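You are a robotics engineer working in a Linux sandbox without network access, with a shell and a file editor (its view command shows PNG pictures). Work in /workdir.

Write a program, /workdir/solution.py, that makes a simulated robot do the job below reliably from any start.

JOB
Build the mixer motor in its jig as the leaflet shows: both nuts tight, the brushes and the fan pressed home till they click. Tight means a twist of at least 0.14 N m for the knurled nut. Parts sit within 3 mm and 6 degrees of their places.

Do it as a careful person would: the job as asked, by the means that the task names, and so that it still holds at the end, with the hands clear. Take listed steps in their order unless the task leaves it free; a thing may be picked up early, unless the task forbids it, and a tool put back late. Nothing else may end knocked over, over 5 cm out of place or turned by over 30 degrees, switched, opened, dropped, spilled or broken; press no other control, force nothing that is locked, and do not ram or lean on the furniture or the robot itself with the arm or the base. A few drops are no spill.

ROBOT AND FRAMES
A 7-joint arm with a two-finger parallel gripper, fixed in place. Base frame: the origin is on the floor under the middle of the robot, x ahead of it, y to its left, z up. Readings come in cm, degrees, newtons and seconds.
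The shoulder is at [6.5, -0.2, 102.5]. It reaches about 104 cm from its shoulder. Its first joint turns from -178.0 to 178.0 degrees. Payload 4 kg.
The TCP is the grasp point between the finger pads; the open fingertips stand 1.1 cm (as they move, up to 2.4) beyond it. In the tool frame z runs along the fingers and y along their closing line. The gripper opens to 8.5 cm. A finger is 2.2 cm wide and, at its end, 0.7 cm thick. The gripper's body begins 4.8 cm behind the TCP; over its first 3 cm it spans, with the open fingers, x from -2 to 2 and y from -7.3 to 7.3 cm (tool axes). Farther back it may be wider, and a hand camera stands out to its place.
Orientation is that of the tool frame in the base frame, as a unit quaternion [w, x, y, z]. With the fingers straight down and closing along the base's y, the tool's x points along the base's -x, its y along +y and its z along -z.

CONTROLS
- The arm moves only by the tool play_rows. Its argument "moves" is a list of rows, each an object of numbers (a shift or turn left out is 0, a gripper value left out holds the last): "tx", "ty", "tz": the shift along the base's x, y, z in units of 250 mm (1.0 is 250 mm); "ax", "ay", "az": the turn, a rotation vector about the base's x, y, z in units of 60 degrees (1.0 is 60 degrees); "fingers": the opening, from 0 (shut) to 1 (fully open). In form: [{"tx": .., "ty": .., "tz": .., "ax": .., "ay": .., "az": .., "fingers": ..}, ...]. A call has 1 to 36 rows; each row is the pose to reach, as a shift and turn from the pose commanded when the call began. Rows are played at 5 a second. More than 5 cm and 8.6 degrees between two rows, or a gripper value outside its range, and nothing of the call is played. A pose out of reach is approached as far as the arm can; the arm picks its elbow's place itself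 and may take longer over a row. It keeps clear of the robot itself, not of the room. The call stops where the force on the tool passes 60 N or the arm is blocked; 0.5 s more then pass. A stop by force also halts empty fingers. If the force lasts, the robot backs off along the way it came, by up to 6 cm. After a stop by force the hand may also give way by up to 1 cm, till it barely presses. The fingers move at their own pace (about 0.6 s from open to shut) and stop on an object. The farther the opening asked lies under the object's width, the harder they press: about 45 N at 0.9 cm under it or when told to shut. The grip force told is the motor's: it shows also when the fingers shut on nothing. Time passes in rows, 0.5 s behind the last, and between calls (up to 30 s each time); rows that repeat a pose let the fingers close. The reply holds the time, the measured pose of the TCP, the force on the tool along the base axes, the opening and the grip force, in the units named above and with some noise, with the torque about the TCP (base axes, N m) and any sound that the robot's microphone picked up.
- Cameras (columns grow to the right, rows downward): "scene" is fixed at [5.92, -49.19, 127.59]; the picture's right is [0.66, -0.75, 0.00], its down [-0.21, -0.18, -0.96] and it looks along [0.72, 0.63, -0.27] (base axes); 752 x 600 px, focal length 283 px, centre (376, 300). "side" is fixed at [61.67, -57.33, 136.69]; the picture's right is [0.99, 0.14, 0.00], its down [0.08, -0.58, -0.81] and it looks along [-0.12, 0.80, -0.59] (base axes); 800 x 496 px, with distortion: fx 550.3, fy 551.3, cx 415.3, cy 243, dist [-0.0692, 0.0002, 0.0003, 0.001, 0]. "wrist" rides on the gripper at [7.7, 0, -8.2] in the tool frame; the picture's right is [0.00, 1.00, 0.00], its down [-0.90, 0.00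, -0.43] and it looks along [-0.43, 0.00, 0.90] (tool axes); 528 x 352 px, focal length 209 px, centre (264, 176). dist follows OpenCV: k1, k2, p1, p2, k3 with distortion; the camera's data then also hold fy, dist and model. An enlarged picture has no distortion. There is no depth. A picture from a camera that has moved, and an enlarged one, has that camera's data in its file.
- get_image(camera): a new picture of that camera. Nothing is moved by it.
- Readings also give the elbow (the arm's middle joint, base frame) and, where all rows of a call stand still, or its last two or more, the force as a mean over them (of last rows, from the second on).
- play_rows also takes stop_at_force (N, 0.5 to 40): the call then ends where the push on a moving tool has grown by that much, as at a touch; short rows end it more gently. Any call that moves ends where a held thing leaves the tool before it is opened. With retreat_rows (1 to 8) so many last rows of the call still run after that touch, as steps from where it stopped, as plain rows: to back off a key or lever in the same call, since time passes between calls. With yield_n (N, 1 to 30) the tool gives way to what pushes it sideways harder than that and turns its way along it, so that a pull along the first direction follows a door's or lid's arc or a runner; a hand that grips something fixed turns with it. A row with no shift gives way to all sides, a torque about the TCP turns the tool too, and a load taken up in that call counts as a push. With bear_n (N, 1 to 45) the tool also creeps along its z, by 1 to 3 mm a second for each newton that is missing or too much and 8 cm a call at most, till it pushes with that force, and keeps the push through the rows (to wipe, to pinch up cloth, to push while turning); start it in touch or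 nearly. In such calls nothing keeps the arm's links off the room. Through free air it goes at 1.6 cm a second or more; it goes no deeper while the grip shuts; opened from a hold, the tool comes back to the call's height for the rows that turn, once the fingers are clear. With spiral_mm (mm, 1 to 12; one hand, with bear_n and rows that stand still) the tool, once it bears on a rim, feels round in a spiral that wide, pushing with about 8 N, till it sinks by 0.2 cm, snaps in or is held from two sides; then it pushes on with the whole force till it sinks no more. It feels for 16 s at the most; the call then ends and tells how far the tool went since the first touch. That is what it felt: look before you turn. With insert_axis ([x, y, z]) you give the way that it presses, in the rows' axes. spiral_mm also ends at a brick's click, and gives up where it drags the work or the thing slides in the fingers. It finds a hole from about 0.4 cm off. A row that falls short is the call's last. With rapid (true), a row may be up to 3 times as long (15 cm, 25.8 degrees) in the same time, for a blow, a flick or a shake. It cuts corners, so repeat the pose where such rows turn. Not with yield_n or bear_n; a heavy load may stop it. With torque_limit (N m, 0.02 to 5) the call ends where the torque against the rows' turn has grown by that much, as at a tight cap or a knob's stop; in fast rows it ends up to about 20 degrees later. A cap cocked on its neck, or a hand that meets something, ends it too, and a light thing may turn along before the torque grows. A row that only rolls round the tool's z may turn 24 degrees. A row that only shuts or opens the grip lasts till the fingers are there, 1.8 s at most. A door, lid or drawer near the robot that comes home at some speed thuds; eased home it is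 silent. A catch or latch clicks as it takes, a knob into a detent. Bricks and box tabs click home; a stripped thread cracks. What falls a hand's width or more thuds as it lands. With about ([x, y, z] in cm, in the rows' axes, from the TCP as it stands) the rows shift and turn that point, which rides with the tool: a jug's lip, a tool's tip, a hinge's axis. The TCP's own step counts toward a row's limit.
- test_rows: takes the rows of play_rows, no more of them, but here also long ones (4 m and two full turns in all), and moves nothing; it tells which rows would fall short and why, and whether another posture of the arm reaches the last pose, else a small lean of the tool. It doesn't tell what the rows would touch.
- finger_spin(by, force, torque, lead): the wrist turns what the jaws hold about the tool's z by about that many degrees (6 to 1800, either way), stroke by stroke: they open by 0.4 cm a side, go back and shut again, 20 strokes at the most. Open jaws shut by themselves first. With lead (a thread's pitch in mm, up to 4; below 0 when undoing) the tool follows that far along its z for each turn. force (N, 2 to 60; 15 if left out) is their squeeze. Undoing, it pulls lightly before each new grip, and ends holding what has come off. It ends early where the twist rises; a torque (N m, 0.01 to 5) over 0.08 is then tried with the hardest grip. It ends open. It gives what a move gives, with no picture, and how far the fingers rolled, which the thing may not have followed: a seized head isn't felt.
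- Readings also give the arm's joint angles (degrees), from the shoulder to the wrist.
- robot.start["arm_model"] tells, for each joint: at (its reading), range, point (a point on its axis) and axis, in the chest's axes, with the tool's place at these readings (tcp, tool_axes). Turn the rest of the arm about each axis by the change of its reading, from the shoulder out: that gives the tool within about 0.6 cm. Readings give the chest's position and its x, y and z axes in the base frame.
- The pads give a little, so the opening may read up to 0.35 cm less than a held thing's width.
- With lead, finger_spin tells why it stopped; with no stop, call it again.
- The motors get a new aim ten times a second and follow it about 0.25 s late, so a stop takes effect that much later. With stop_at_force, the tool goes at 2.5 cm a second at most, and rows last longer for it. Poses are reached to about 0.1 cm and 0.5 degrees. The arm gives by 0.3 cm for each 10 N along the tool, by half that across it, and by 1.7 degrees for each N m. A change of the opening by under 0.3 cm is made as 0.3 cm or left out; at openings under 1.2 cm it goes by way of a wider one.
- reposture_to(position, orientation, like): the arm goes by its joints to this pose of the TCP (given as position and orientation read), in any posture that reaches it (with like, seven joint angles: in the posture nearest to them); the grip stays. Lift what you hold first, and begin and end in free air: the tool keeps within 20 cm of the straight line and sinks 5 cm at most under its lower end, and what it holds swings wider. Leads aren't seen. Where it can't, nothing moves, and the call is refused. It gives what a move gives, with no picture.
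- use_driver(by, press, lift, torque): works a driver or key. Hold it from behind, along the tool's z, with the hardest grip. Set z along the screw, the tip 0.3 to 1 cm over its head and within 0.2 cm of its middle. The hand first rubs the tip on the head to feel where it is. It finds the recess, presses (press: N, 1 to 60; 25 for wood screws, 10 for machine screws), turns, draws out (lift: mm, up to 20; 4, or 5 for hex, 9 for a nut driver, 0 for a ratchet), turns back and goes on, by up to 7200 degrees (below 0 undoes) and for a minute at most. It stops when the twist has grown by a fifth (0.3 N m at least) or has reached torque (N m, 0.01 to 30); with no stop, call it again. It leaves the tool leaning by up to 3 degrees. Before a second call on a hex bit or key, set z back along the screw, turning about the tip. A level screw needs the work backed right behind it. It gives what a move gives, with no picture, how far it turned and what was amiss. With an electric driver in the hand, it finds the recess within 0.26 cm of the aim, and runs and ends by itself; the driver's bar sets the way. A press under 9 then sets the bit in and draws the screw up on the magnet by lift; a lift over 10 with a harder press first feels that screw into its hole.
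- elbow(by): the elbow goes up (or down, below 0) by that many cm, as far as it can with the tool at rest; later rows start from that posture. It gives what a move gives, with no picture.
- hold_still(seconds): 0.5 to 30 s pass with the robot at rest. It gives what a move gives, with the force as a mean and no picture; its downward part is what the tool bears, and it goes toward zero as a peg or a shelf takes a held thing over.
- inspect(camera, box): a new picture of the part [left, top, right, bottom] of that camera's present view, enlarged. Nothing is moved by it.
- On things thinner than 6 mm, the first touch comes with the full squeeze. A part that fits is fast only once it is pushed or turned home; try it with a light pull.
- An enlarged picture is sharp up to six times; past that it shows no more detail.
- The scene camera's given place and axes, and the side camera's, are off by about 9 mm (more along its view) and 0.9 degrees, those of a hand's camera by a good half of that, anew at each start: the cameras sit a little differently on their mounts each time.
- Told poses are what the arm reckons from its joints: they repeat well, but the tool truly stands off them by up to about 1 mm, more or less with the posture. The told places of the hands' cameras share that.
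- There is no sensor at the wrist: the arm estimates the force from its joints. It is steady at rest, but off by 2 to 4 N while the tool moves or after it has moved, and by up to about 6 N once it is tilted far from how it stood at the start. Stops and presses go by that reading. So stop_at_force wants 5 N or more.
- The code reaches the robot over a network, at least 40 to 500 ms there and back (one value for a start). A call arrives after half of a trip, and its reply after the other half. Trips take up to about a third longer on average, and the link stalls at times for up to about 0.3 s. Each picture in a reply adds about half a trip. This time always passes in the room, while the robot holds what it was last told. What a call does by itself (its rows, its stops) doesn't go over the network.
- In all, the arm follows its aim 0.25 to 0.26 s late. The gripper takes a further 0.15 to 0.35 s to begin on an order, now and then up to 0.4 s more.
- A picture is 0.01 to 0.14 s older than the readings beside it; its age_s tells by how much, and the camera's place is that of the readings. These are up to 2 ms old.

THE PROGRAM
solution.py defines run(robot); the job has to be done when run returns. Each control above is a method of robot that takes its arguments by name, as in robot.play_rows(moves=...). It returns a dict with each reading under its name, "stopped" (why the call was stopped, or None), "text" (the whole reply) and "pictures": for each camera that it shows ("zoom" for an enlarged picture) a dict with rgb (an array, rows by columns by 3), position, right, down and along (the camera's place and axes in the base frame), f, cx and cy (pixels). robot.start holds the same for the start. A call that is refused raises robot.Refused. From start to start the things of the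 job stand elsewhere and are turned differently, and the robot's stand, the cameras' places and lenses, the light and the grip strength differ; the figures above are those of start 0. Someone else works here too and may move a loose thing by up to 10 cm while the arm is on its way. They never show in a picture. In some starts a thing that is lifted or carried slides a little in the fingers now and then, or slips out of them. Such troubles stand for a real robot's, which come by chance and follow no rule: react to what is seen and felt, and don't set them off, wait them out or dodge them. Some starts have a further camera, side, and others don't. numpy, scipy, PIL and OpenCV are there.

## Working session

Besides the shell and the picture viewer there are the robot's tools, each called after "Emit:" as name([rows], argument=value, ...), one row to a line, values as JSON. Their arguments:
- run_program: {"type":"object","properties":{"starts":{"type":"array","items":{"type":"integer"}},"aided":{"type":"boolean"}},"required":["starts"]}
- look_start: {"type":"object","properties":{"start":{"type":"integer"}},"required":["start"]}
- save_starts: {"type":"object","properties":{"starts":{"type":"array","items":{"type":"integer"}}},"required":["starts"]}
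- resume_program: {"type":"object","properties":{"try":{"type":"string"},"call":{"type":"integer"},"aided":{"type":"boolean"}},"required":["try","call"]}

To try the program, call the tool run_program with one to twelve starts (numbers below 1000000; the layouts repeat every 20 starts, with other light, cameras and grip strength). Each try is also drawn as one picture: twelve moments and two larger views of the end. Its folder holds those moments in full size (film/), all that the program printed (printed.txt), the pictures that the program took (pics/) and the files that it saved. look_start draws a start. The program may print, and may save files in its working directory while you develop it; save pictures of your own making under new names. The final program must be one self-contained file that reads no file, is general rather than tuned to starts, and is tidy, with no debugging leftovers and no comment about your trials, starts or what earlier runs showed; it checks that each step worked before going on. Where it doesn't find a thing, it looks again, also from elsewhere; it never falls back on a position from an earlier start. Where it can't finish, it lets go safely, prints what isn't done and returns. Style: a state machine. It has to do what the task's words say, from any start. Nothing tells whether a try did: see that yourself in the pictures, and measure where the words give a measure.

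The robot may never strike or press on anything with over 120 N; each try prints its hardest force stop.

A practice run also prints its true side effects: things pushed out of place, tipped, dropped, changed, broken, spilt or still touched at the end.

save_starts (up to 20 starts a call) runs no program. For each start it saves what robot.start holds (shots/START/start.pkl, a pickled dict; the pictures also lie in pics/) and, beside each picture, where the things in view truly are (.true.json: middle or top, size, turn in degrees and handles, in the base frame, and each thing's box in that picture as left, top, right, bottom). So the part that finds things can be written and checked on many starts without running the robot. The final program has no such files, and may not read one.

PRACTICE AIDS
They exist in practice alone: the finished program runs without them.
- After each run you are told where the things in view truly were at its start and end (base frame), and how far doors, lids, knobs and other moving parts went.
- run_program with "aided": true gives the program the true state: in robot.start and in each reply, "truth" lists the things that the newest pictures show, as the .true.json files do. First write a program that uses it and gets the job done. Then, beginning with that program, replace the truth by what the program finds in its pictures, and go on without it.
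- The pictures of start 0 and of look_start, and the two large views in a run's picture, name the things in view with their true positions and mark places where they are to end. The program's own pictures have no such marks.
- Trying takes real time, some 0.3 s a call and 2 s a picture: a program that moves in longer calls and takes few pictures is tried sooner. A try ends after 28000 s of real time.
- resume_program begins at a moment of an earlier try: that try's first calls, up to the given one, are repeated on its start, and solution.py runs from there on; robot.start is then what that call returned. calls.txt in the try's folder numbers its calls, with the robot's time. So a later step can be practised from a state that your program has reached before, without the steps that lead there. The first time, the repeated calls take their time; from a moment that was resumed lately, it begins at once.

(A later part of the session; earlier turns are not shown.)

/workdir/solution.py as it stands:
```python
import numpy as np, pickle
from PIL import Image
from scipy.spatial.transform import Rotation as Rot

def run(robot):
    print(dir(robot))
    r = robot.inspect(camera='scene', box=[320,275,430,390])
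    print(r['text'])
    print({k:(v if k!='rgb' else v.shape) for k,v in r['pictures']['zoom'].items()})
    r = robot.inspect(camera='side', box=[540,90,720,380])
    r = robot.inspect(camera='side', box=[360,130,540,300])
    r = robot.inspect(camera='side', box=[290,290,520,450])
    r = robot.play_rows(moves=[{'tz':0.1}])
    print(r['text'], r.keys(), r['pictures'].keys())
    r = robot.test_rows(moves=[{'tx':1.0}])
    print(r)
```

Emit:
run_program(starts=[0], aided=true)

```text
start 0: the program ran to its end; ended at 2 s after 6 calls; force stops 0; side effects: none; picture: runs/002_start0/film.png
truly, at the start (base frame, cm): lower bracket middle [65.4, 28.6, 80.3], turned -40.0 degrees; sealed bearing middle [48.6, 6.5, 73.7], turned -92.0 degrees; mixer armature middle [45.2, 65.8, 73.8], turned 61.0 degrees; air baffle middle [43.6, 53.8, 72.8], turned 18.0 degrees; field coil middle [53.5, 39.3, 75.6], turned -100.0 degrees; upper bracket middle [41.6, 28.5, 73.7], turned -44.0 degrees; sealed bearing middle [48.4, 0.5, 73.7], turned -92.0 degrees; spacer sleeve middle [65.8, 19.4, 74.1], turned -167.0 degrees; spacer sleeve middle [57.8, 27.0, 74.1], turned -179.0 degrees; knurled nut middle [77.9, -7.8, 72.8], turned -47.0 degrees; carbon brush middle [65.5, 6.0, 72.7], turned -93.0 degrees; knurled nut middle [48.3, -12.9, 72.8], turned 24.0 degrees; carbon brush middle [62.4, -4.5, 72.7], turned -75.0 degrees; cooling fan middle [57.1, -10.6, 72.8], turned 50.0 degrees; drilled block middle [55.8, 55.0, 73.2], turned -90.0 degrees
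truly, at the end (base frame, cm): lower bracket middle [65.4, 28.6, 80.3], turned -40.0 degrees; sealed bearing middle [48.6, 6.5, 73.7], turned -92.0 degrees; mixer armature middle [45.2, 65.8, 73.8], turned 61.0 degrees; air baffle middle [43.6, 53.8, 72.8], turned 18.0 degrees; field coil middle [53.5, 39.3, 75.6], turned -100.0 degrees; upper bracket middle [41.6, 28.5, 73.7], turned -44.0 degrees; sealed bearing middle [48.4, 0.5, 73.7], turned -92.0 degrees; spacer sleeve middle [65.8, 19.4, 74.1], turned -167.0 degrees; spacer sleeve middle [57.8, 27.0, 74.1], turned -179.0 degrees; knurled nut middle [77.9, -7.8, 72.8], turned -47.0 degrees; carbon brush middle [65.5, 6.0, 72.7], turned -93.0 degrees; knurled nut middle [48.3, -12.9, 72.8], turned 24.0 degrees; carbon brush middle [62.4, -4.5, 72.7], turned -75.0 degrees; cooling fan middle [57.1, -10.6, 72.8], turned 50.0 degrees
2
grip_force: 0.0
joint angles: [62.7, 17.2, -0.6, 87.1, 0.2, 75.7, 116.8]
elbow: [12.2, 10.8, 142.71]
joints allow a turn about the tool's z of: [260.0, -60.0]
chest position: [0.01, 0.01, 102.47]
chest axes: [[1.0, 0.0, 0.0], [0.0, 1.0, 0.0], [0.0, 0.0, 1.0]] dict_keys(['stopped', 'text', 'clock', 'position', 'orientation', 'ft_force', 'torque', 'width', 'grip_force', 'joint angles', 'elbow', "joints allow a turn about the tool's z of", 'chest position', 'chest axes', 'truth', 'pictures']) dict_keys([])
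{'stopped': None, 'text': 'every row is in reach', 'every row is in reach': '', 'truth': [{'name': 'lower bracket', 'centre': [65.4, 28.6, 80.3], 'size': [9.6, 5.0, 16.7], 'yaw': -40.0, 'tilt': 0, 'foot_top_z': [72.0, 88.7]}, {'name': 'sealed bearing', 'centre': [48.6, 6.5, 73.7], 'size': [2.2, 2.2, 0.7], 'yaw': -92.0, 'tilt': 0, 'foot_top_z': [73.4, 74.1]}, {'name': 'mixer armature', 'centre': [45.2, 65.8, 73.8], 'size': [3.6, 3.6, 17.7], 'yaw': 61.0, 'tilt': 90, 'foot_top_z': [72.0, 75.6]}, {'name': 'air baffle', 'centre': [43.6, 53.8, 72.8], 'size': [9.2, 6.1, 1.7], 'yaw': 18.0, 'tilt': 0, 'foot_top_z': [72.0, 73.7]}, {'name': 'field coil', 'centre': [53.5, 39.3, 75.6], 'size': [9.2, 5.5, 7.2], 'yaw': -100.0, 'tilt': 0, 'foot_top_z': [72.0, 79.2]}, {'name': 'upper bracket', 'centre': [41.6, 28.5, 73.7], 'size': [9.4, 6.4, 3.5], 'yaw': -44.0, 'tilt': 0, 'foot_top_z': [72.0, 75.5]}, {'name': 'sealed bearing', 'centre': [48.4, 0.5, 73.7], 'size': [2.2, 2.2, 0.7], 'yaw': -92.0, 'tilt': 0, 'foot_top_z': [73.4, 74.1]}, {'name': 'spacer sleeve', 'centre': [65.8, 19.4, 74.1], 'size': [1.2, 1.2, 4.2], 'yaw': -167.0, 'tilt': 0, 'foot_top_z': [72.0, 76.2]}, {'name': 'spacer sleeve', 'centre': [57.8, 27.0, 74.1], 'size': [1.2, 1.2, 4.2], 'yaw': -179.0, 'tilt': 0, 'foot_top_z': [72.0, 76.2]}, {'name': 'knurled nut', 'centre': [77.9, -7.8, 72.8], 'size': [2.0, 2.0, 1.6], 'yaw': -47.0, 'tilt': 0, 'foot_top_z': [72.0, 73.6]}, {'name': 'carbon brush', 'centre': [65.5, 6.0, 72.7], 'size': [1.4, 1.4, 3.4], 'yaw': -93.0, 'tilt': 90, 'foot_top_z': [72.0, 73.4]}, {'name': 'knurled nut', 'centre': [48.3, -12.9, 72.8], 'size': [2.0, 2.0, 1.6], 'yaw': 24.0, 'tilt': 0, 'foot_top_z': [72.0, 73.6]}, {'name': 'carbon brush', 'centre': [62.4, -4.5, 72.7], 'size': [1.4, 1.4, 3.4], 'yaw': -75.0, 'tilt':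 90, 'foot_top_z': [72.0, 73.4]}, {'name': 'cooling fan', 'centre': [57.1, -10.6, 72.8], 'size': [5.0, 5.0, 1.6], 'yaw': 50.0, 'tilt': 0, 'foot_top_z': [72.0, 73.6]}], 'pictures': {}}
```

```bash
cd /workdir; ls -R runs | head -50; cut -c1-600 runs/002_start0/printed.txt | head -40; cat runs/002_start0/calls.txt
```

```text
runs:
002_start0

runs/002_start0:
calls.txt
film
film.png
pics
printed.txt
solution.py

runs/002_start0/film:
00_0s.png
01_0s.png
02_0s.png
03_0s.png
04_0s.png
05_0s.png
06_2s.png
07_2s.png
08_2s.png
09_2s.png
10_2s.png
11_2s.png

runs/002_start0/pics:
000_scene.json
000_scene.png
000_side.json
000_side.png
000_wrist.json
000_wrist.png
001_zoom.json
001_zoom.png
002_zoom.json
002_zoom.png
003_zoom.json
003_zoom.png
004_zoom.json
004_zoom.png
['Refused', '__class__', '__copy__', '__deepcopy__', '__delattr__', '__dict__', '__dir__', '__doc__', '__eq__', '__firstlineno__', '__format__', '__ge__', '__getattr__', '__getattribute__', '__getstate__', '__gt__', '__hash__', '__init__', '__init_subclass__', '__le__', '__lt__', '__module__', '__ne__', '__new__', '__reduce__', '__reduce_ex__', '__repr__', '__setattr__', '__sizeof__', '__static_attributes__', '__str__', '__subclasshook__', '__weakref__', '_answer', '_n', 'start']
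5.22 times; it has an f, cx and cy of its own
{'position': array([  5.92, -49.19, 127.59]), 'right': array([ 0.6584, -0.7527,  0.    ]), 'down': array([-0.2067, -0.1808, -0.9615]), 'along': array([ 0.7237,  0.6331, -0.2747]), 'f': 1477.6, 'cx': 381.2, 'cy': 130.4, 'age_s': 0.042, 'rgb': (600, 752, 3)}
clock: 1.8
position: [25.27, 38.35, 103.97]
orientation: [0.0, -0.001, 1.0, 0.001]
ft_force: [1.8, -0.5, 1.0]
torque: [0.02, -0.1, -0.04]
width: 8.52
grip_force: 0.0
joint angles: [62.7, 17.2, -0.6, 87.1, 0.2, 75.7, 116.8]
elbow: [12.2, 10.8, 142.71]
joints allow a turn about the tool's z of: [260.0, -60.0]
chest position: [0.01, 0.01, 102.47]
chest axes: [[1.0, 0.0, 0.0], [0.0, 1.0, 0.0], [0.0, 0.0, 1.0]] dict_keys(['stopped', 'text', 'clock', 'position', 'orientation', 'ft_force', 'torque', 'width', 'grip_force', 'joint angles', 'elbow', "joints allow a turn about the tool's z of", 'chest position', 'chest axes', 'truth', 'pictures']) dict_keys([])
{'stopped': None, 'text': 'every row is in reach', 'every row is in reach': '', 'truth': [{'name': 'lower bracket', 'centre': [65.4, 28.6, 80.3], 'size': [9.6, 5.0, 16.7], 'yaw': -40.0, 'tilt': 0, 'foot_top_z': [72.0, 88.7]}, {'name': 'sealed bearing', 'centre': [48.6, 6.5, 73.7], 'size': [2.2, 2.2, 0.7], 'yaw': -92.0, 'tilt': 0, 'foot_top_z': [73.4, 74.1]}, {'name': 'mixer armature', 'centre': [45.2, 65.8, 73.8], 'size': [3.6, 3.6, 17.7], 'yaw': 61.0, 'tilt': 90, 'foot_top_z': [72.0, 75.6]}, {'name': 'air baffle', 'centre': [43.6, 53.8, 72.8], 'size': [9.2, 6.1, 1.7], 'yaw': 18.0, 'tilt': 0, 
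1 0.1 s inspect
2 0.4 s inspect
3 0.6 s inspect
4 0.8 s inspect
5 1.8 s play_rows
6 1.9 s test_rows
```

View /workdir/runs/002_start0/film.png

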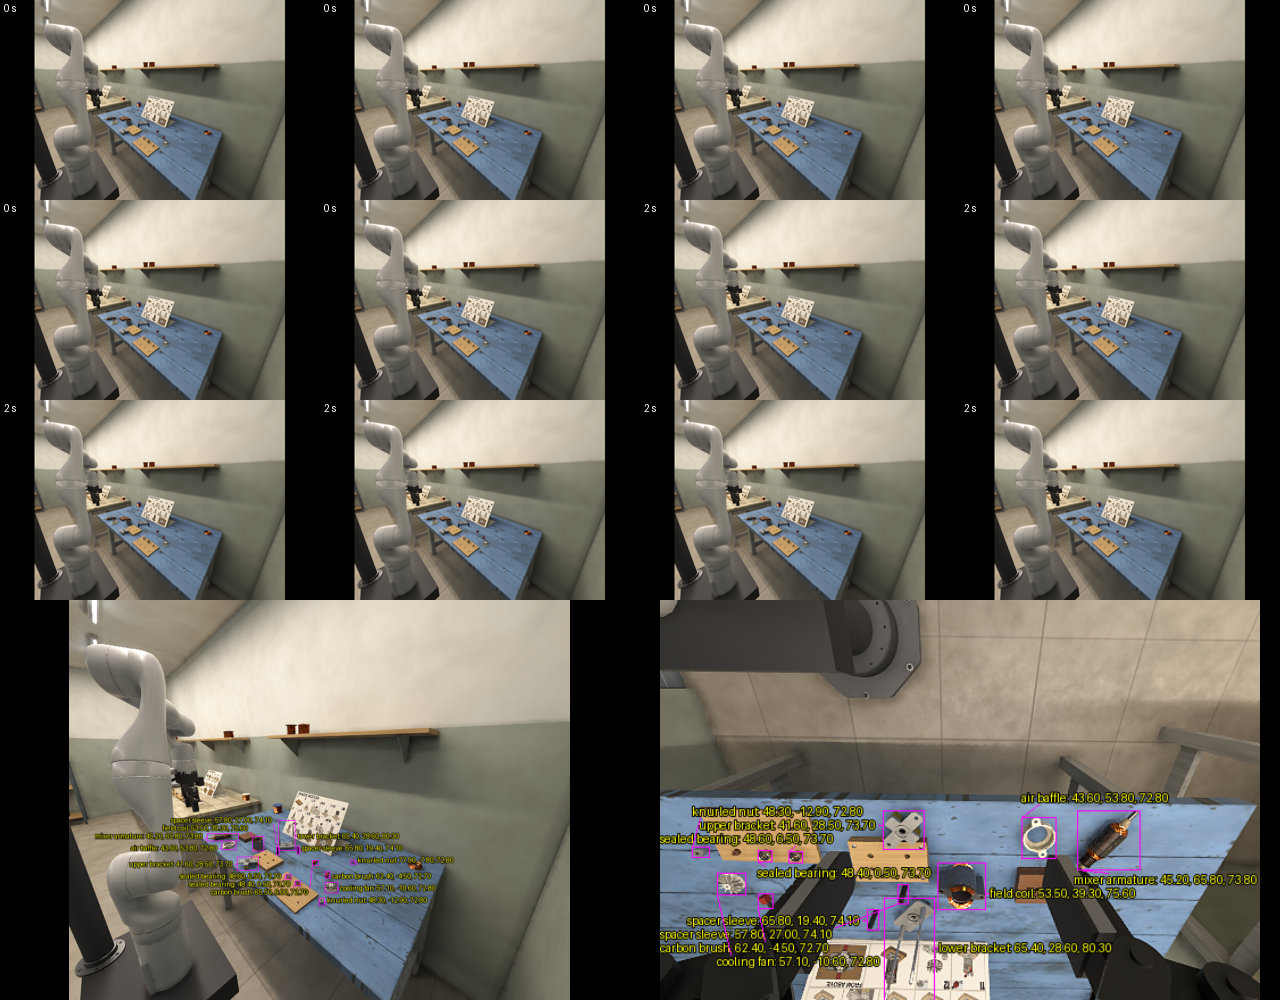

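```bash
cd /workdir; mkdir -p dev; cat > dev/base.py <<'EOF'
import numpy as np, pickle, math
import cv2
from scipy.spatial.transform import Rotation as Rot

CAM_P = np.array([7.7, 0, -8.2])
CAM_R = np.array([[0,1,0],[-0.9026,0,-0.4304],[-0.4304,0,0.9026]]).T

def unit(v):
    v=np.asarray(v,float); return v/np.linalg.norm(v)
def rz(a): return Rot.from_euler('z',a,degrees=True).as_matrix()
def down(yaw):
    return rz(yaw) @ np.diag([-1.,1,-1])

class Arm:
    def __init__(s, robot):
        s.robot=robot; s.take(robot.start); s.n=0
    def take(s,r):
        s.r=r
        s.p=np.array(r['position'],float)
        w,x,y,z=r['orientation']
        s.R=Rot.from_quat([x,y,z,w]).as_matrix()
        s.f=np.array(r['ft_force']); s.w=r['width']
        return r
    def rows(s,p,R,step=4.0,ang=7.5,fingers=None):
        d=np.asarray(p,float)-s.p
        rv=Rot.from_matrix(R@s.R.T).as_rotvec(degrees=True)
        n=max(1,math.ceil(np.linalg.norm(d)/step),math.ceil(np.linalg.norm(rv)/ang))
        out=[]
        for i in range(1,n+1):
            t=d*i/n/25; a=rv*i/n/60
            row=dict(tx=t[0],ty=t[1],tz=t[2],ax=a[0],ay=a[1],az=a[2])
            row={k:float(v) for k,v in row.items()}
            if fingers is not None: row['fingers']=float(min(1,max(0,fingers/8.5)))
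            out.append(row)
        return out
    def go(s,p,R=None,step=4.0,ang=7.5,fingers=None,**kw):
        R=s.R if R is None else R
        for _ in range(5):
            rows=s.rows(p,R,step,ang,fingers)
            r=s.take(s.robot.play_rows(moves=rows[:36],**kw))
            if r['stopped']: print('STOP',r['stopped']); break
            if len(rows)<=36: break
        return r
    def show(s,tag=''):
        r=s.r
        print(tag,r['clock'],r['position'],np.round(Rot.from_matrix(s.R@np.diag([-1.,1,-1])).as_rotvec(degrees=True),1),'F',r['ft_force'],'T',r['torque'],'w',r['width'],r['grip_force'],r['joint angles'],r['stopped'])
    def grip(s,w):
        return s.take(s.robot.play_rows(moves=[{'fingers':float(min(1,max(0,w/8.5)))}]))
    def look_from(s,c,t,right):
        a=unit(np.asarray(t,float)-c); r=unit(np.asarray(right,float)-a*np.dot(a,right)); d=np.cross(a,r)
        R=np.column_stack([r,d,a])@CAM_R.T
        R=Rot.from_matrix(R).as_matrix()
        return s.go(np.asarray(c)-R@CAM_P,R)
    def pic(s,cam='wrist'):
        return s.robot.get_image(camera=cam)['pictures'][cam]
    def zoom(s,box,cam='wrist'):
        return s.robot.inspect(camera=cam,box=[int(b) for b in box])['pictures']['zoom']
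    def zoom_at(s,P,half,cam='wrist'):
        c=s.p+s.R@CAM_P; v=(s.R@CAM_R).T@(np.asarray(P)-c)
        u=264+208.7*v[0]/v[2]; w=176+208.7*v[1]/v[2]; h=half*208.7/v[2]
        return s.zoom([max(0,u-1.5*h),max(0,w-h),min(528,u+1.5*h),min(352,w+h)])
EOF
cat > dev/e1.py <<'EOF'
def run(robot):
    a=Arm(robot)
    a.go([40,20,110],down(0)); a.show()
    a.look_from(np.array([52,20,108.]),[82,20,86],[0,1,0]); a.show()
    a.pic()
    a.pic('side')
    for y in range(2):
        for x in range(3):
            a.zoom([140+x*80,90+y*80,140+x*80+132,90+y*80+88])
EOF
cat dev/base.py dev/e1.py > solution.py
```

```text
(no output)
```

Emit:
run_program(starts=[0])

```text
start 0: the program ran to its end; ended at 6 s after 10 calls; force stops 0; side effects: none; picture: runs/003_start0/film.png
truly, at the start (base frame, cm): lower bracket middle [65.4, 28.6, 80.3], turned -40.0 degrees; sealed bearing middle [48.6, 6.5, 73.7], turned -92.0 degrees; mixer armature middle [45.2, 65.8, 73.8], turned 61.0 degrees; air baffle middle [43.6, 53.8, 72.8], turned 18.0 degrees; field coil middle [53.5, 39.3, 75.6], turned -100.0 degrees; upper bracket middle [41.6, 28.5, 73.7], turned -44.0 degrees; sealed bearing middle [48.4, 0.5, 73.7], turned -92.0 degrees; spacer sleeve middle [65.8, 19.4, 74.1], turned -167.0 degrees; spacer sleeve middle [57.8, 27.0, 74.1], turned -179.0 degrees; knurled nut middle [77.9, -7.8, 72.8], turned -47.0 degrees; carbon brush middle [65.5, 6.0, 72.7], turned -93.0 degrees; knurled nut middle [48.3, -12.9, 72.8], turned 24.0 degrees; carbon brush middle [62.4, -4.5, 72.7], turned -75.0 degrees; cooling fan middle [57.1, -10.6, 72.8], turned 50.0 degrees; drilled block middle [55.8, 55.0, 73.2], turned -90.0 degrees
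truly, at the end (base frame, cm): lower bracket middle [65.4, 28.6, 80.3], turned -40.0 degrees; sealed bearing middle [48.6, 6.5, 73.7], turned -92.0 degrees; mixer armature middle [45.2, 65.8, 73.8], turned 61.0 degrees; air baffle middle [43.6, 53.8, 72.8], turned 18.0 degrees; field coil middle [53.5, 39.3, 75.6], turned -100.0 degrees; upper bracket middle [41.6, 28.5, 73.7], turned -44.0 degrees; sealed bearing middle [48.4, 0.5, 73.7], turned -92.0 degrees; spacer sleeve middle [65.8, 19.4, 74.1], turned -167.0 degrees; spacer sleeve middle [57.8, 27.0, 74.1], turned -179.0 degrees; knurled nut middle [77.9, -7.8, 72.8], turned -47.0 degrees; carbon brush middle [65.5, 6.0, 72.7], turned -93.0 degrees; knurled nut middle [48.3, -12.9, 72.8], turned 24.0 degrees; carbon brush middle [62.4, -4.5, 72.7], turned -75.0 degrees; cooling fan middle [57.1, -10.6, 72.8], turned 50.0 degrees; leaflet middle [85.3, 25.1, 85.3], turned -91.0 degrees; parts board middle [44.9, 0.6, 73.0], turned -92.0 degrees
 2.0 [39.97, 19.99, 109.99] [0.2 0.1 0.1] F [0.8, -2.7, 1.8] T [0.26, -0.33, -0.12] w 8.52 0.1 [36.2, 11.0, 7.6, 84.2, -1.7, 84.9, 151.6] None
 4.0 [62.68, 20.0, 104.42] [ -0.2 -28.4  -0.3] F [-0.2, -1.5, 0.1] T [-0.06, -0.33, 0.29] w 8.52 0.1 [34.0, 23.2, 12.6, 84.6, 8.5, 46.8, 151.8] None
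```

View /workdir/runs/003_start0/pics/001_wrist.png

```text
The path /workdir/runs/003_start0/pics/001_wrist.png does not exist. Please provide a valid path.
```

```bash
cd /workdir; ls runs/003_start0/pics
```

```text
000_scene.json
000_scene.png
000_side.json
000_side.png
000_wrist.json
000_wrist.png
003_wrist.json
003_wrist.png
004_side.json
004_side.png
005_zoom.json
005_zoom.png
006_zoom.json
006_zoom.png
007_zoom.json
007_zoom.png
009_zoom.json
009_zoom.png
010_zoom.json
010_zoom.png
011_zoom.json
011_zoom.png
```

View /workdir/runs/003_start0/pics/003_wrist.png

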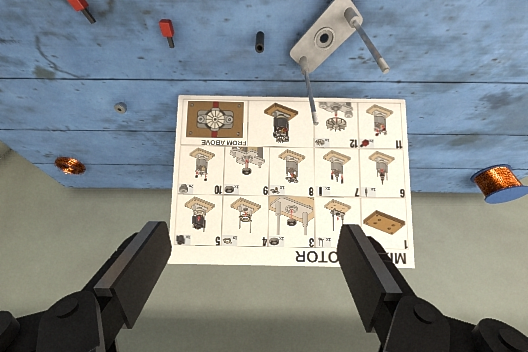

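View /workdir/runs/003_start0/pics/006_zoom.png

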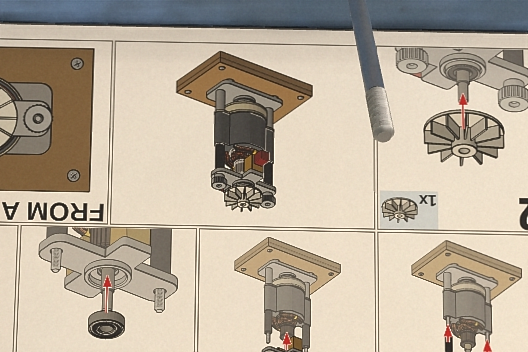

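```bash
cd /workdir; cat > dev/e1.py <<'EOF'
from PIL import Image
def run(robot):
    a=Arm(robot)
    a.go([40,20,110],down(0)); a.show()
    a.look_from(np.array([52,20,108.]),[82,20,86],[0,1,0]); a.show()
    p=a.pic()
    # leaflet plane
    L=np.array([85.3,25.1,85.3]); n=unit([-0.85,0.015,0.53])
    def hit(u,v):
        d=p['along']+p['right']*(u-p['cx'])/p['f']+p['down']*(v-p['cy'])/p['f']
        return p['position']+d*np.dot(L-p['position'],n)/np.dot(d,n)
    cells=[(385,222),(338,222),(292,222),(245,222),(198,222),(383,171),(337,171),(291,171),(245,171),(200,171),(380,123),(336,123),(282,123),(216,123)]
    for i,(u,v) in enumerate(cells):
        P=hit(u,v)
        a.look_from(P+unit([-0.75,0,0.66])*24,P,[0,1,0])
        z=a.zoom_at(P,4.8)
        Image.fromarray(z['rgb'][::-1,::-1]).save(f'panel{i+1:02d}.png')
    a.go([50,20,110],down(0))
EOF
cat dev/base.py dev/e1.py > solution.py
```

```text
(no output)
```

Emit:
run_program(starts=[0])

```text
start 0: the program ran to its end; ended at 37 s after 32 calls; force stops 0; side effects: none; picture: runs/004_start0/film.png
truly, at the start (base frame, cm): lower bracket middle [65.4, 28.6, 80.3], turned -40.0 degrees; sealed bearing middle [48.6, 6.5, 73.7], turned -92.0 degrees; mixer armature middle [45.2, 65.8, 73.8], turned 61.0 degrees; air baffle middle [43.6, 53.8, 72.8], turned 18.0 degrees; field coil middle [53.5, 39.3, 75.6], turned -100.0 degrees; upper bracket middle [41.6, 28.5, 73.7], turned -44.0 degrees; sealed bearing middle [48.4, 0.5, 73.7], turned -92.0 degrees; spacer sleeve middle [65.8, 19.4, 74.1], turned -167.0 degrees; spacer sleeve middle [57.8, 27.0, 74.1], turned -179.0 degrees; knurled nut middle [77.9, -7.8, 72.8], turned -47.0 degrees; carbon brush middle [65.5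, 6.0, 72.7], turned -93.0 degrees; knurled nut middle [48.3, -12.9, 72.8], turned 24.0 degrees; carbon brush middle [62.4, -4.5, 72.7], turned -75.0 degrees; cooling fan middle [57.1, -10.6, 72.8], turned 50.0 degrees; drilled block middle [55.8, 55.0, 73.2], turned -90.0 degrees
truly, at the end (base frame, cm): lower bracket middle [65.4, 28.6, 80.3], turned -40.0 degrees; sealed bearing middle [48.6, 6.5, 73.7], turned -92.0 degrees; mixer armature middle [45.2, 65.8, 73.8], turned 61.0 degrees; air baffle middle [43.6, 53.8, 72.8], turned 18.0 degrees; field coil middle [53.5, 39.3, 75.6], turned -100.0 degrees; upper bracket middle [41.6, 28.5, 73.7], turned -44.0 degrees; sealed bearing middle [48.4, 0.5, 73.7], turned -92.0 degrees; spacer sleeve middle [65.8, 19.4, 74.1], turned -167.0 degrees; spacer sleeve middle [57.8, 27.0, 74.1], turned -179.0 degrees; knurled nut middle [77.9, -7.8, 72.8], turned -47.0 degrees; carbon brush middle [65.5, 6.0, 72.7], turned -93.0 degrees; knurled nut middle [48.3, -12.9, 72.8], turned 24.0 degrees; carbon brush middle [62.4, -4.5, 72.7], turned -75.0 degrees; cooling fan middle [57.1, -10.6, 72.8], turned 50.0 degrees; parts board middle [44.9, 0.6, 73.0], turned -92.0 degrees
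 2.0 [39.97, 19.99, 109.99] [0.2 0.1 0.1] F [0.8, -2.7, 1.8] T [0.26, -0.33, -0.12] w 8.52 0.1 [36.2, 11.0, 7.6, 84.2, -1.7, 84.9, 151.6] None
 4.0 [62.68, 20.0, 104.42] [ -0.2 -28.4  -0.3] F [-0.2, -1.5, 0.1] T [-0.06, -0.33, 0.29] w 8.52 0.1 [34.0, 23.2, 12.6, 84.6, 8.5, 46.8, 151.8] None
```

```bash
cd /workdir; ls runs/004_start0; cat > dev/mont.py <<'EOF'
import sys, cv2, numpy as np
# mont.py out cols scale files...
out,cols,sc=sys.argv[1],int(sys.argv[2]),float(sys.argv[3]); fs=sys.argv[4:]
ims=[cv2.imread(f) for f in fs]
h,w=ims[0].shape[:2]; h=int(h*sc); w=int(w*sc)
ims=[cv2.resize(i,(w,h),interpolation=cv2.INTER_CUBIC if sc>1 else cv2.INTER_AREA) for i in ims]
for i,f in zip(ims,fs): cv2.putText(i,f.split('/')[-1][:-4],(4,14),0,0.45,(0,255,255),1)
while len(ims)%cols: ims.append(np.zeros_like(ims[0]))
cv2.imwrite(out,np.vstack([np.hstack(ims[i:i+cols]) for i in range(0,len(ims),cols)]))
EOF
python3 dev/mont.py /tmp/m1.png 3 1.2 runs/004_start0/panel0[1-6].png; python3 dev/mont.py /tmp/m2.png 3 1.2 runs/004_start0/panel0[7-9].png runs/004_start0/panel1*.png
```

```text
calls.txt
film
film.png
panel01.png
panel02.png
panel03.png
panel04.png
panel05.png
panel06.png
panel07.png
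panel08.png
panel09.png
panel10.png
panel11.png
panel12.png
panel13.png
panel14.png
pics
printed.txt
solution.py
```

View /tmp/m1.png

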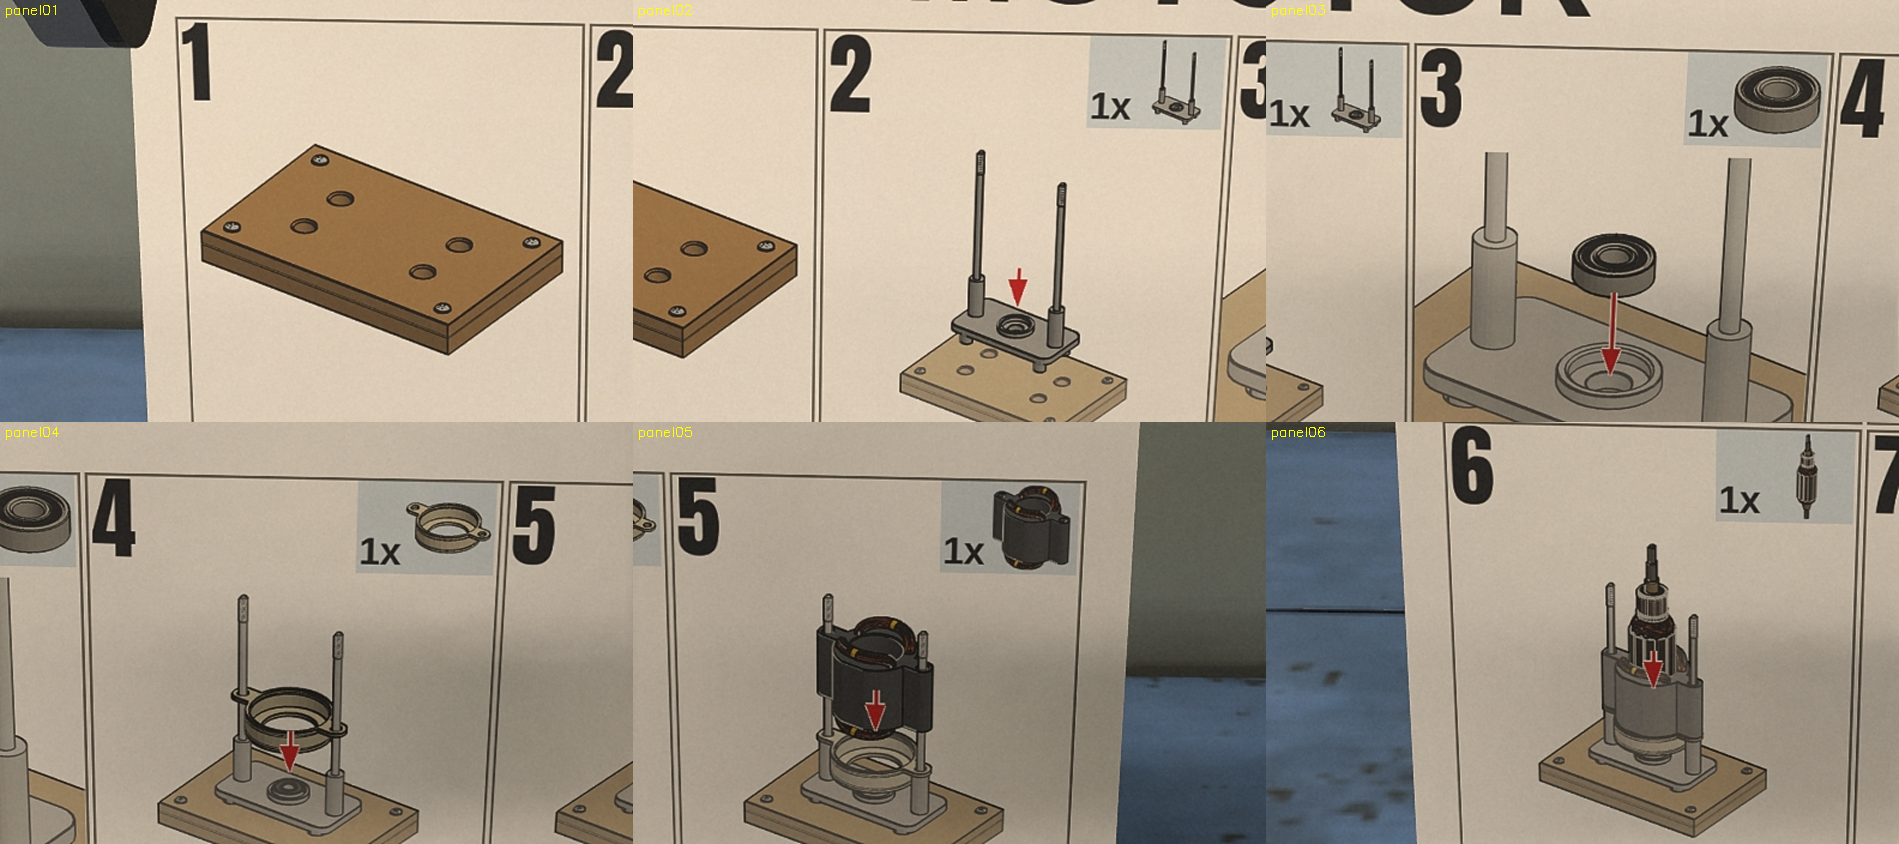

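View /tmp/m2.png

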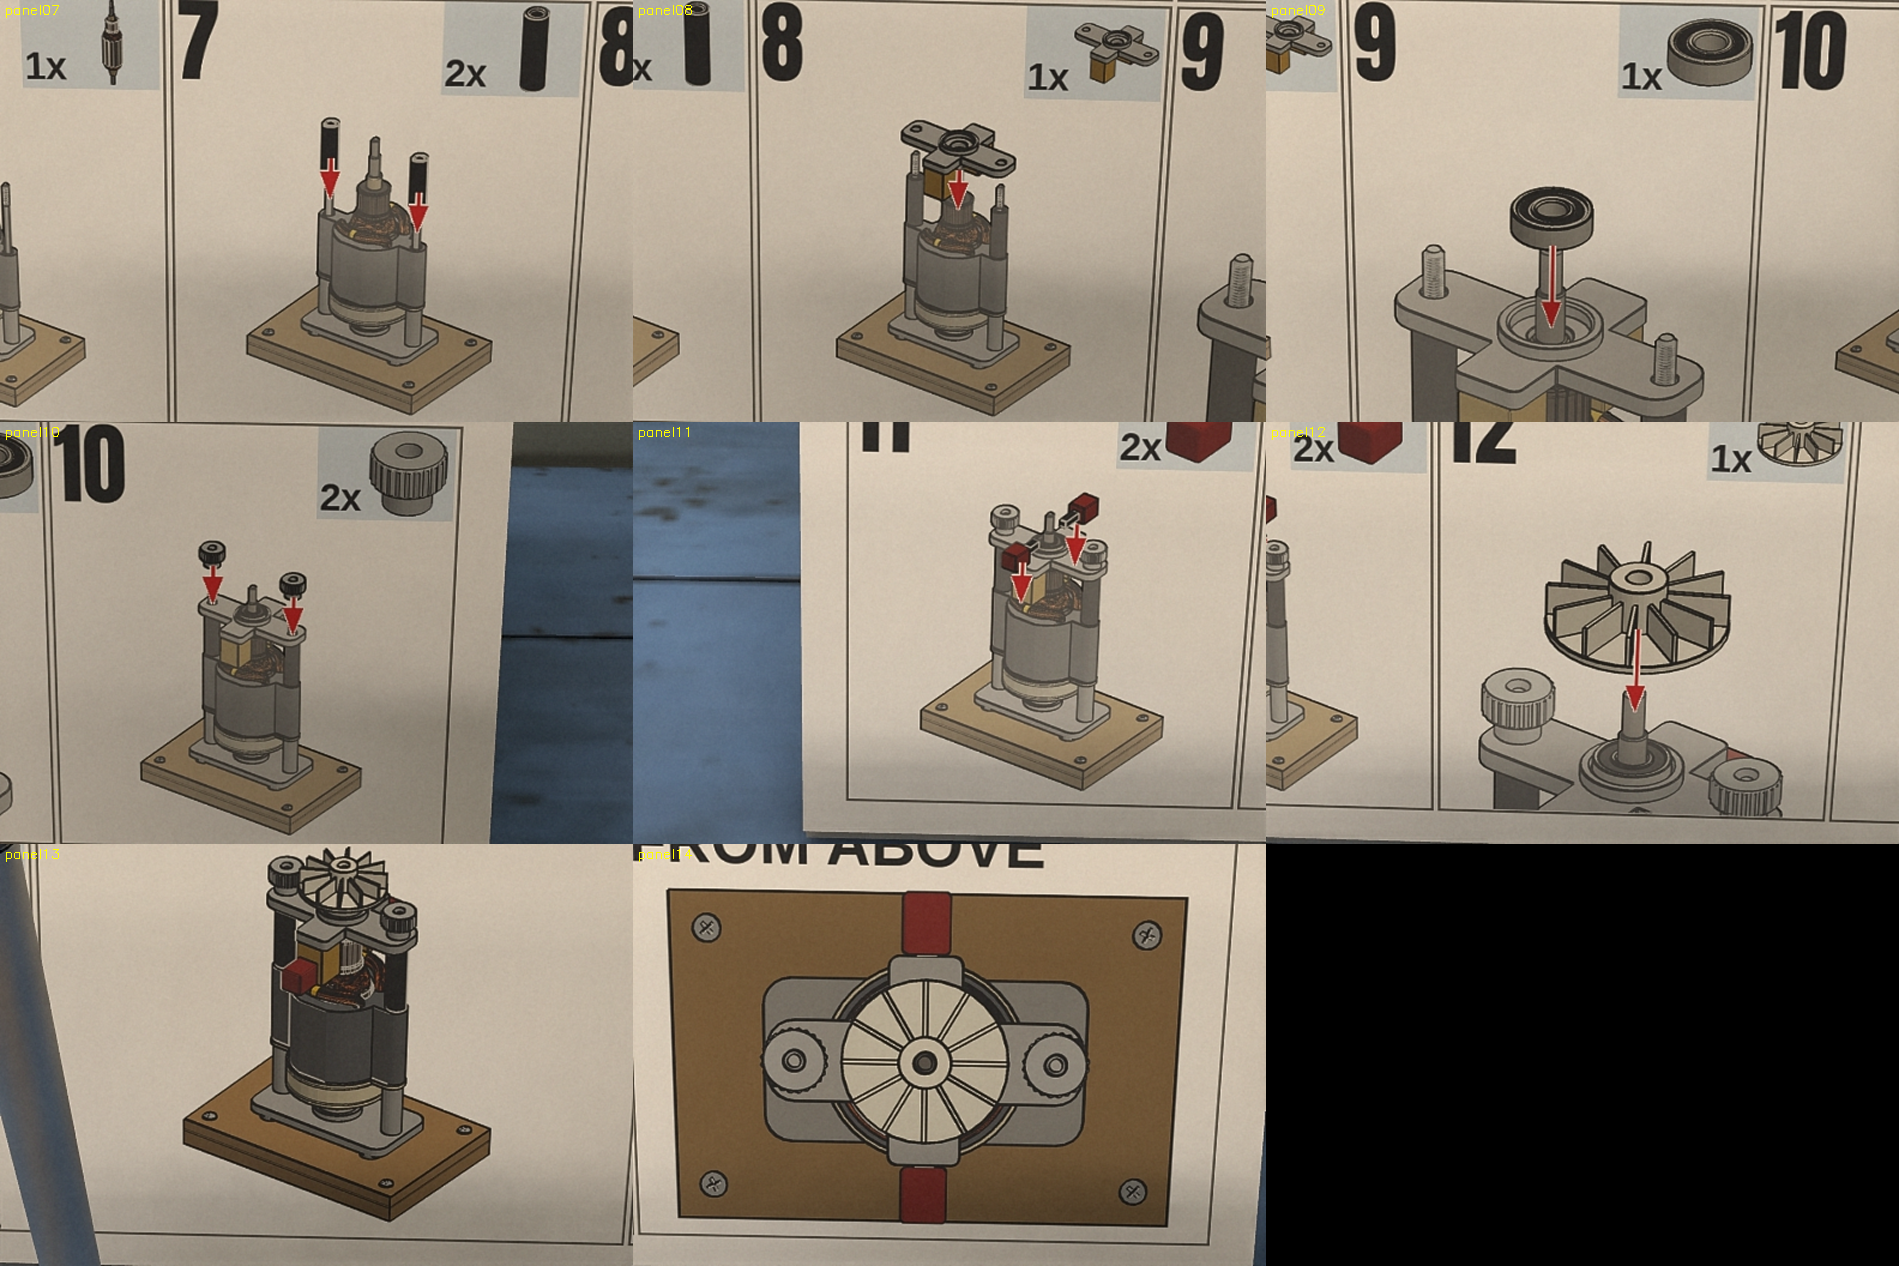

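```bash
cd /workdir; cat > dev/e1.py <<'EOF'
from PIL import Image
def run(robot):
    a=Arm(robot)
    a.go([40,20,110],down(0)); a.show()
    items=[('jig',[49,23,74],9),('lower',[65.4,28.6,75],6),('arm',[45.2,65.8,73.8],8),('baffle',[43.6,53.8,73],5),('coil',[53.5,39.3,77],6),('upper',[41.6,28.5,74.5],5),
      ('bear',[48.6,6.5,74],2.5),('board',[44.9,0.6,73],10),('sleeve',[57.8,27,74.5],3),('nut',[48.3,-12.9,73],2.5),('brush',[62.4,-4.5,72.7],2.5),('fan',[57.1,-10.6,73],3.3),('block',[55.8,55,74],5.5)]
    data={}
    for name,P,h in items:
        P=np.array(P,float)
        views=[([0,0,1],[0,1,0],24 if name!='lower' else 30),([-0.75,0,0.66],[0,1,0],24 if name not in('lower','sleeve') else 32)]
        for i,(d,r,dist) in enumerate(views):
            a.look_from(P+unit(d)*dist,P,r)
            z=a.zoom_at(P,h)
            data[name,i]=z
            Image.fromarray(z['rgb']).save(f'{name}{i}.png')
        a.go([a.p[0],a.p[1],100])
    pickle.dump(data,open('views.pkl','wb'))
    a.go([50,20,110],down(0))
EOF
cat dev/base.py dev/e1.py > solution.py
```

```text
(no output)
```

Emit:
run_program(starts=[0])

```text
start 0: the program ran to its end; ended at 112 s after 67 calls; force stops 0; side effects: none; picture: runs/005_start0/film.png
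truly, at the start (base frame, cm): lower bracket middle [65.4, 28.6, 80.3], turned -40.0 degrees; sealed bearing middle [48.6, 6.5, 73.7], turned -92.0 degrees; mixer armature middle [45.2, 65.8, 73.8], turned 61.0 degrees; air baffle middle [43.6, 53.8, 72.8], turned 18.0 degrees; field coil middle [53.5, 39.3, 75.6], turned -100.0 degrees; upper bracket middle [41.6, 28.5, 73.7], turned -44.0 degrees; sealed bearing middle [48.4, 0.5, 73.7], turned -92.0 degrees; spacer sleeve middle [65.8, 19.4, 74.1], turned -167.0 degrees; spacer sleeve middle [57.8, 27.0, 74.1], turned -179.0 degrees; knurled nut middle [77.9, -7.8, 72.8], turned -47.0 degrees; carbon brush middle [65.5, 6.0, 72.7], turned -93.0 degrees; knurled nut middle [48.3, -12.9, 72.8], turned 24.0 degrees; carbon brush middle [62.4, -4.5, 72.7], turned -75.0 degrees; cooling fan middle [57.1, -10.6, 72.8], turned 50.0 degrees; drilled block middle [55.8, 55.0, 73.2], turned -90.0 degrees
truly, at the end (base frame, cm): lower bracket middle [65.4, 28.6, 80.3], turned -40.0 degrees; sealed bearing middle [48.6, 6.5, 73.7], turned -92.0 degrees; mixer armature middle [45.2, 65.8, 73.8], turned 61.0 degrees; air baffle middle [43.6, 53.8, 72.8], turned 18.0 degrees; field coil middle [53.5, 39.3, 75.6], turned -100.0 degrees; upper bracket middle [41.6, 28.5, 73.7], turned -44.0 degrees; sealed bearing middle [48.4, 0.5, 73.7], turned -92.0 degrees; spacer sleeve middle [65.8, 19.4, 74.1], turned -167.0 degrees; spacer sleeve middle [57.8, 27.0, 74.1], turned -179.0 degrees; knurled nut middle [77.9, -7.8, 72.8], turned -47.0 degrees; carbon brush middle [65.5, 6.0, 72.7], turned -93.0 degrees; knurled nut middle [48.3, -12.9, 72.8], turned 24.0 degrees; carbon brush middle [62.4, -4.5, 72.7], turned -75.0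 degrees; cooling fan middle [57.1, -10.6, 72.8], turned 50.0 degrees; parts board middle [44.9, 0.6, 73.0], turned -92.0 degrees
 2.0 [39.97, 19.99, 109.99] [0.2 0.1 0.1] F [0.8, -2.7, 1.8] T [0.26, -0.33, -0.12] w 8.52 0.1 [36.2, 11.0, 7.6, 84.2, -1.7, 84.9, 151.6] None
```

```bash
cd /workdir/runs/005_start0; python3 ../../dev/mont.py /tmp/m1.png 4 0.95 {jig,lower,arm,baffle,coil,upper}{0,1}.png; python3 ../../dev/mont.py /tmp/m2.png 4 0.95 {bear,board,sleeve,nut,brush,fan,block}{0,1}.png
```

```text
(no output)
```

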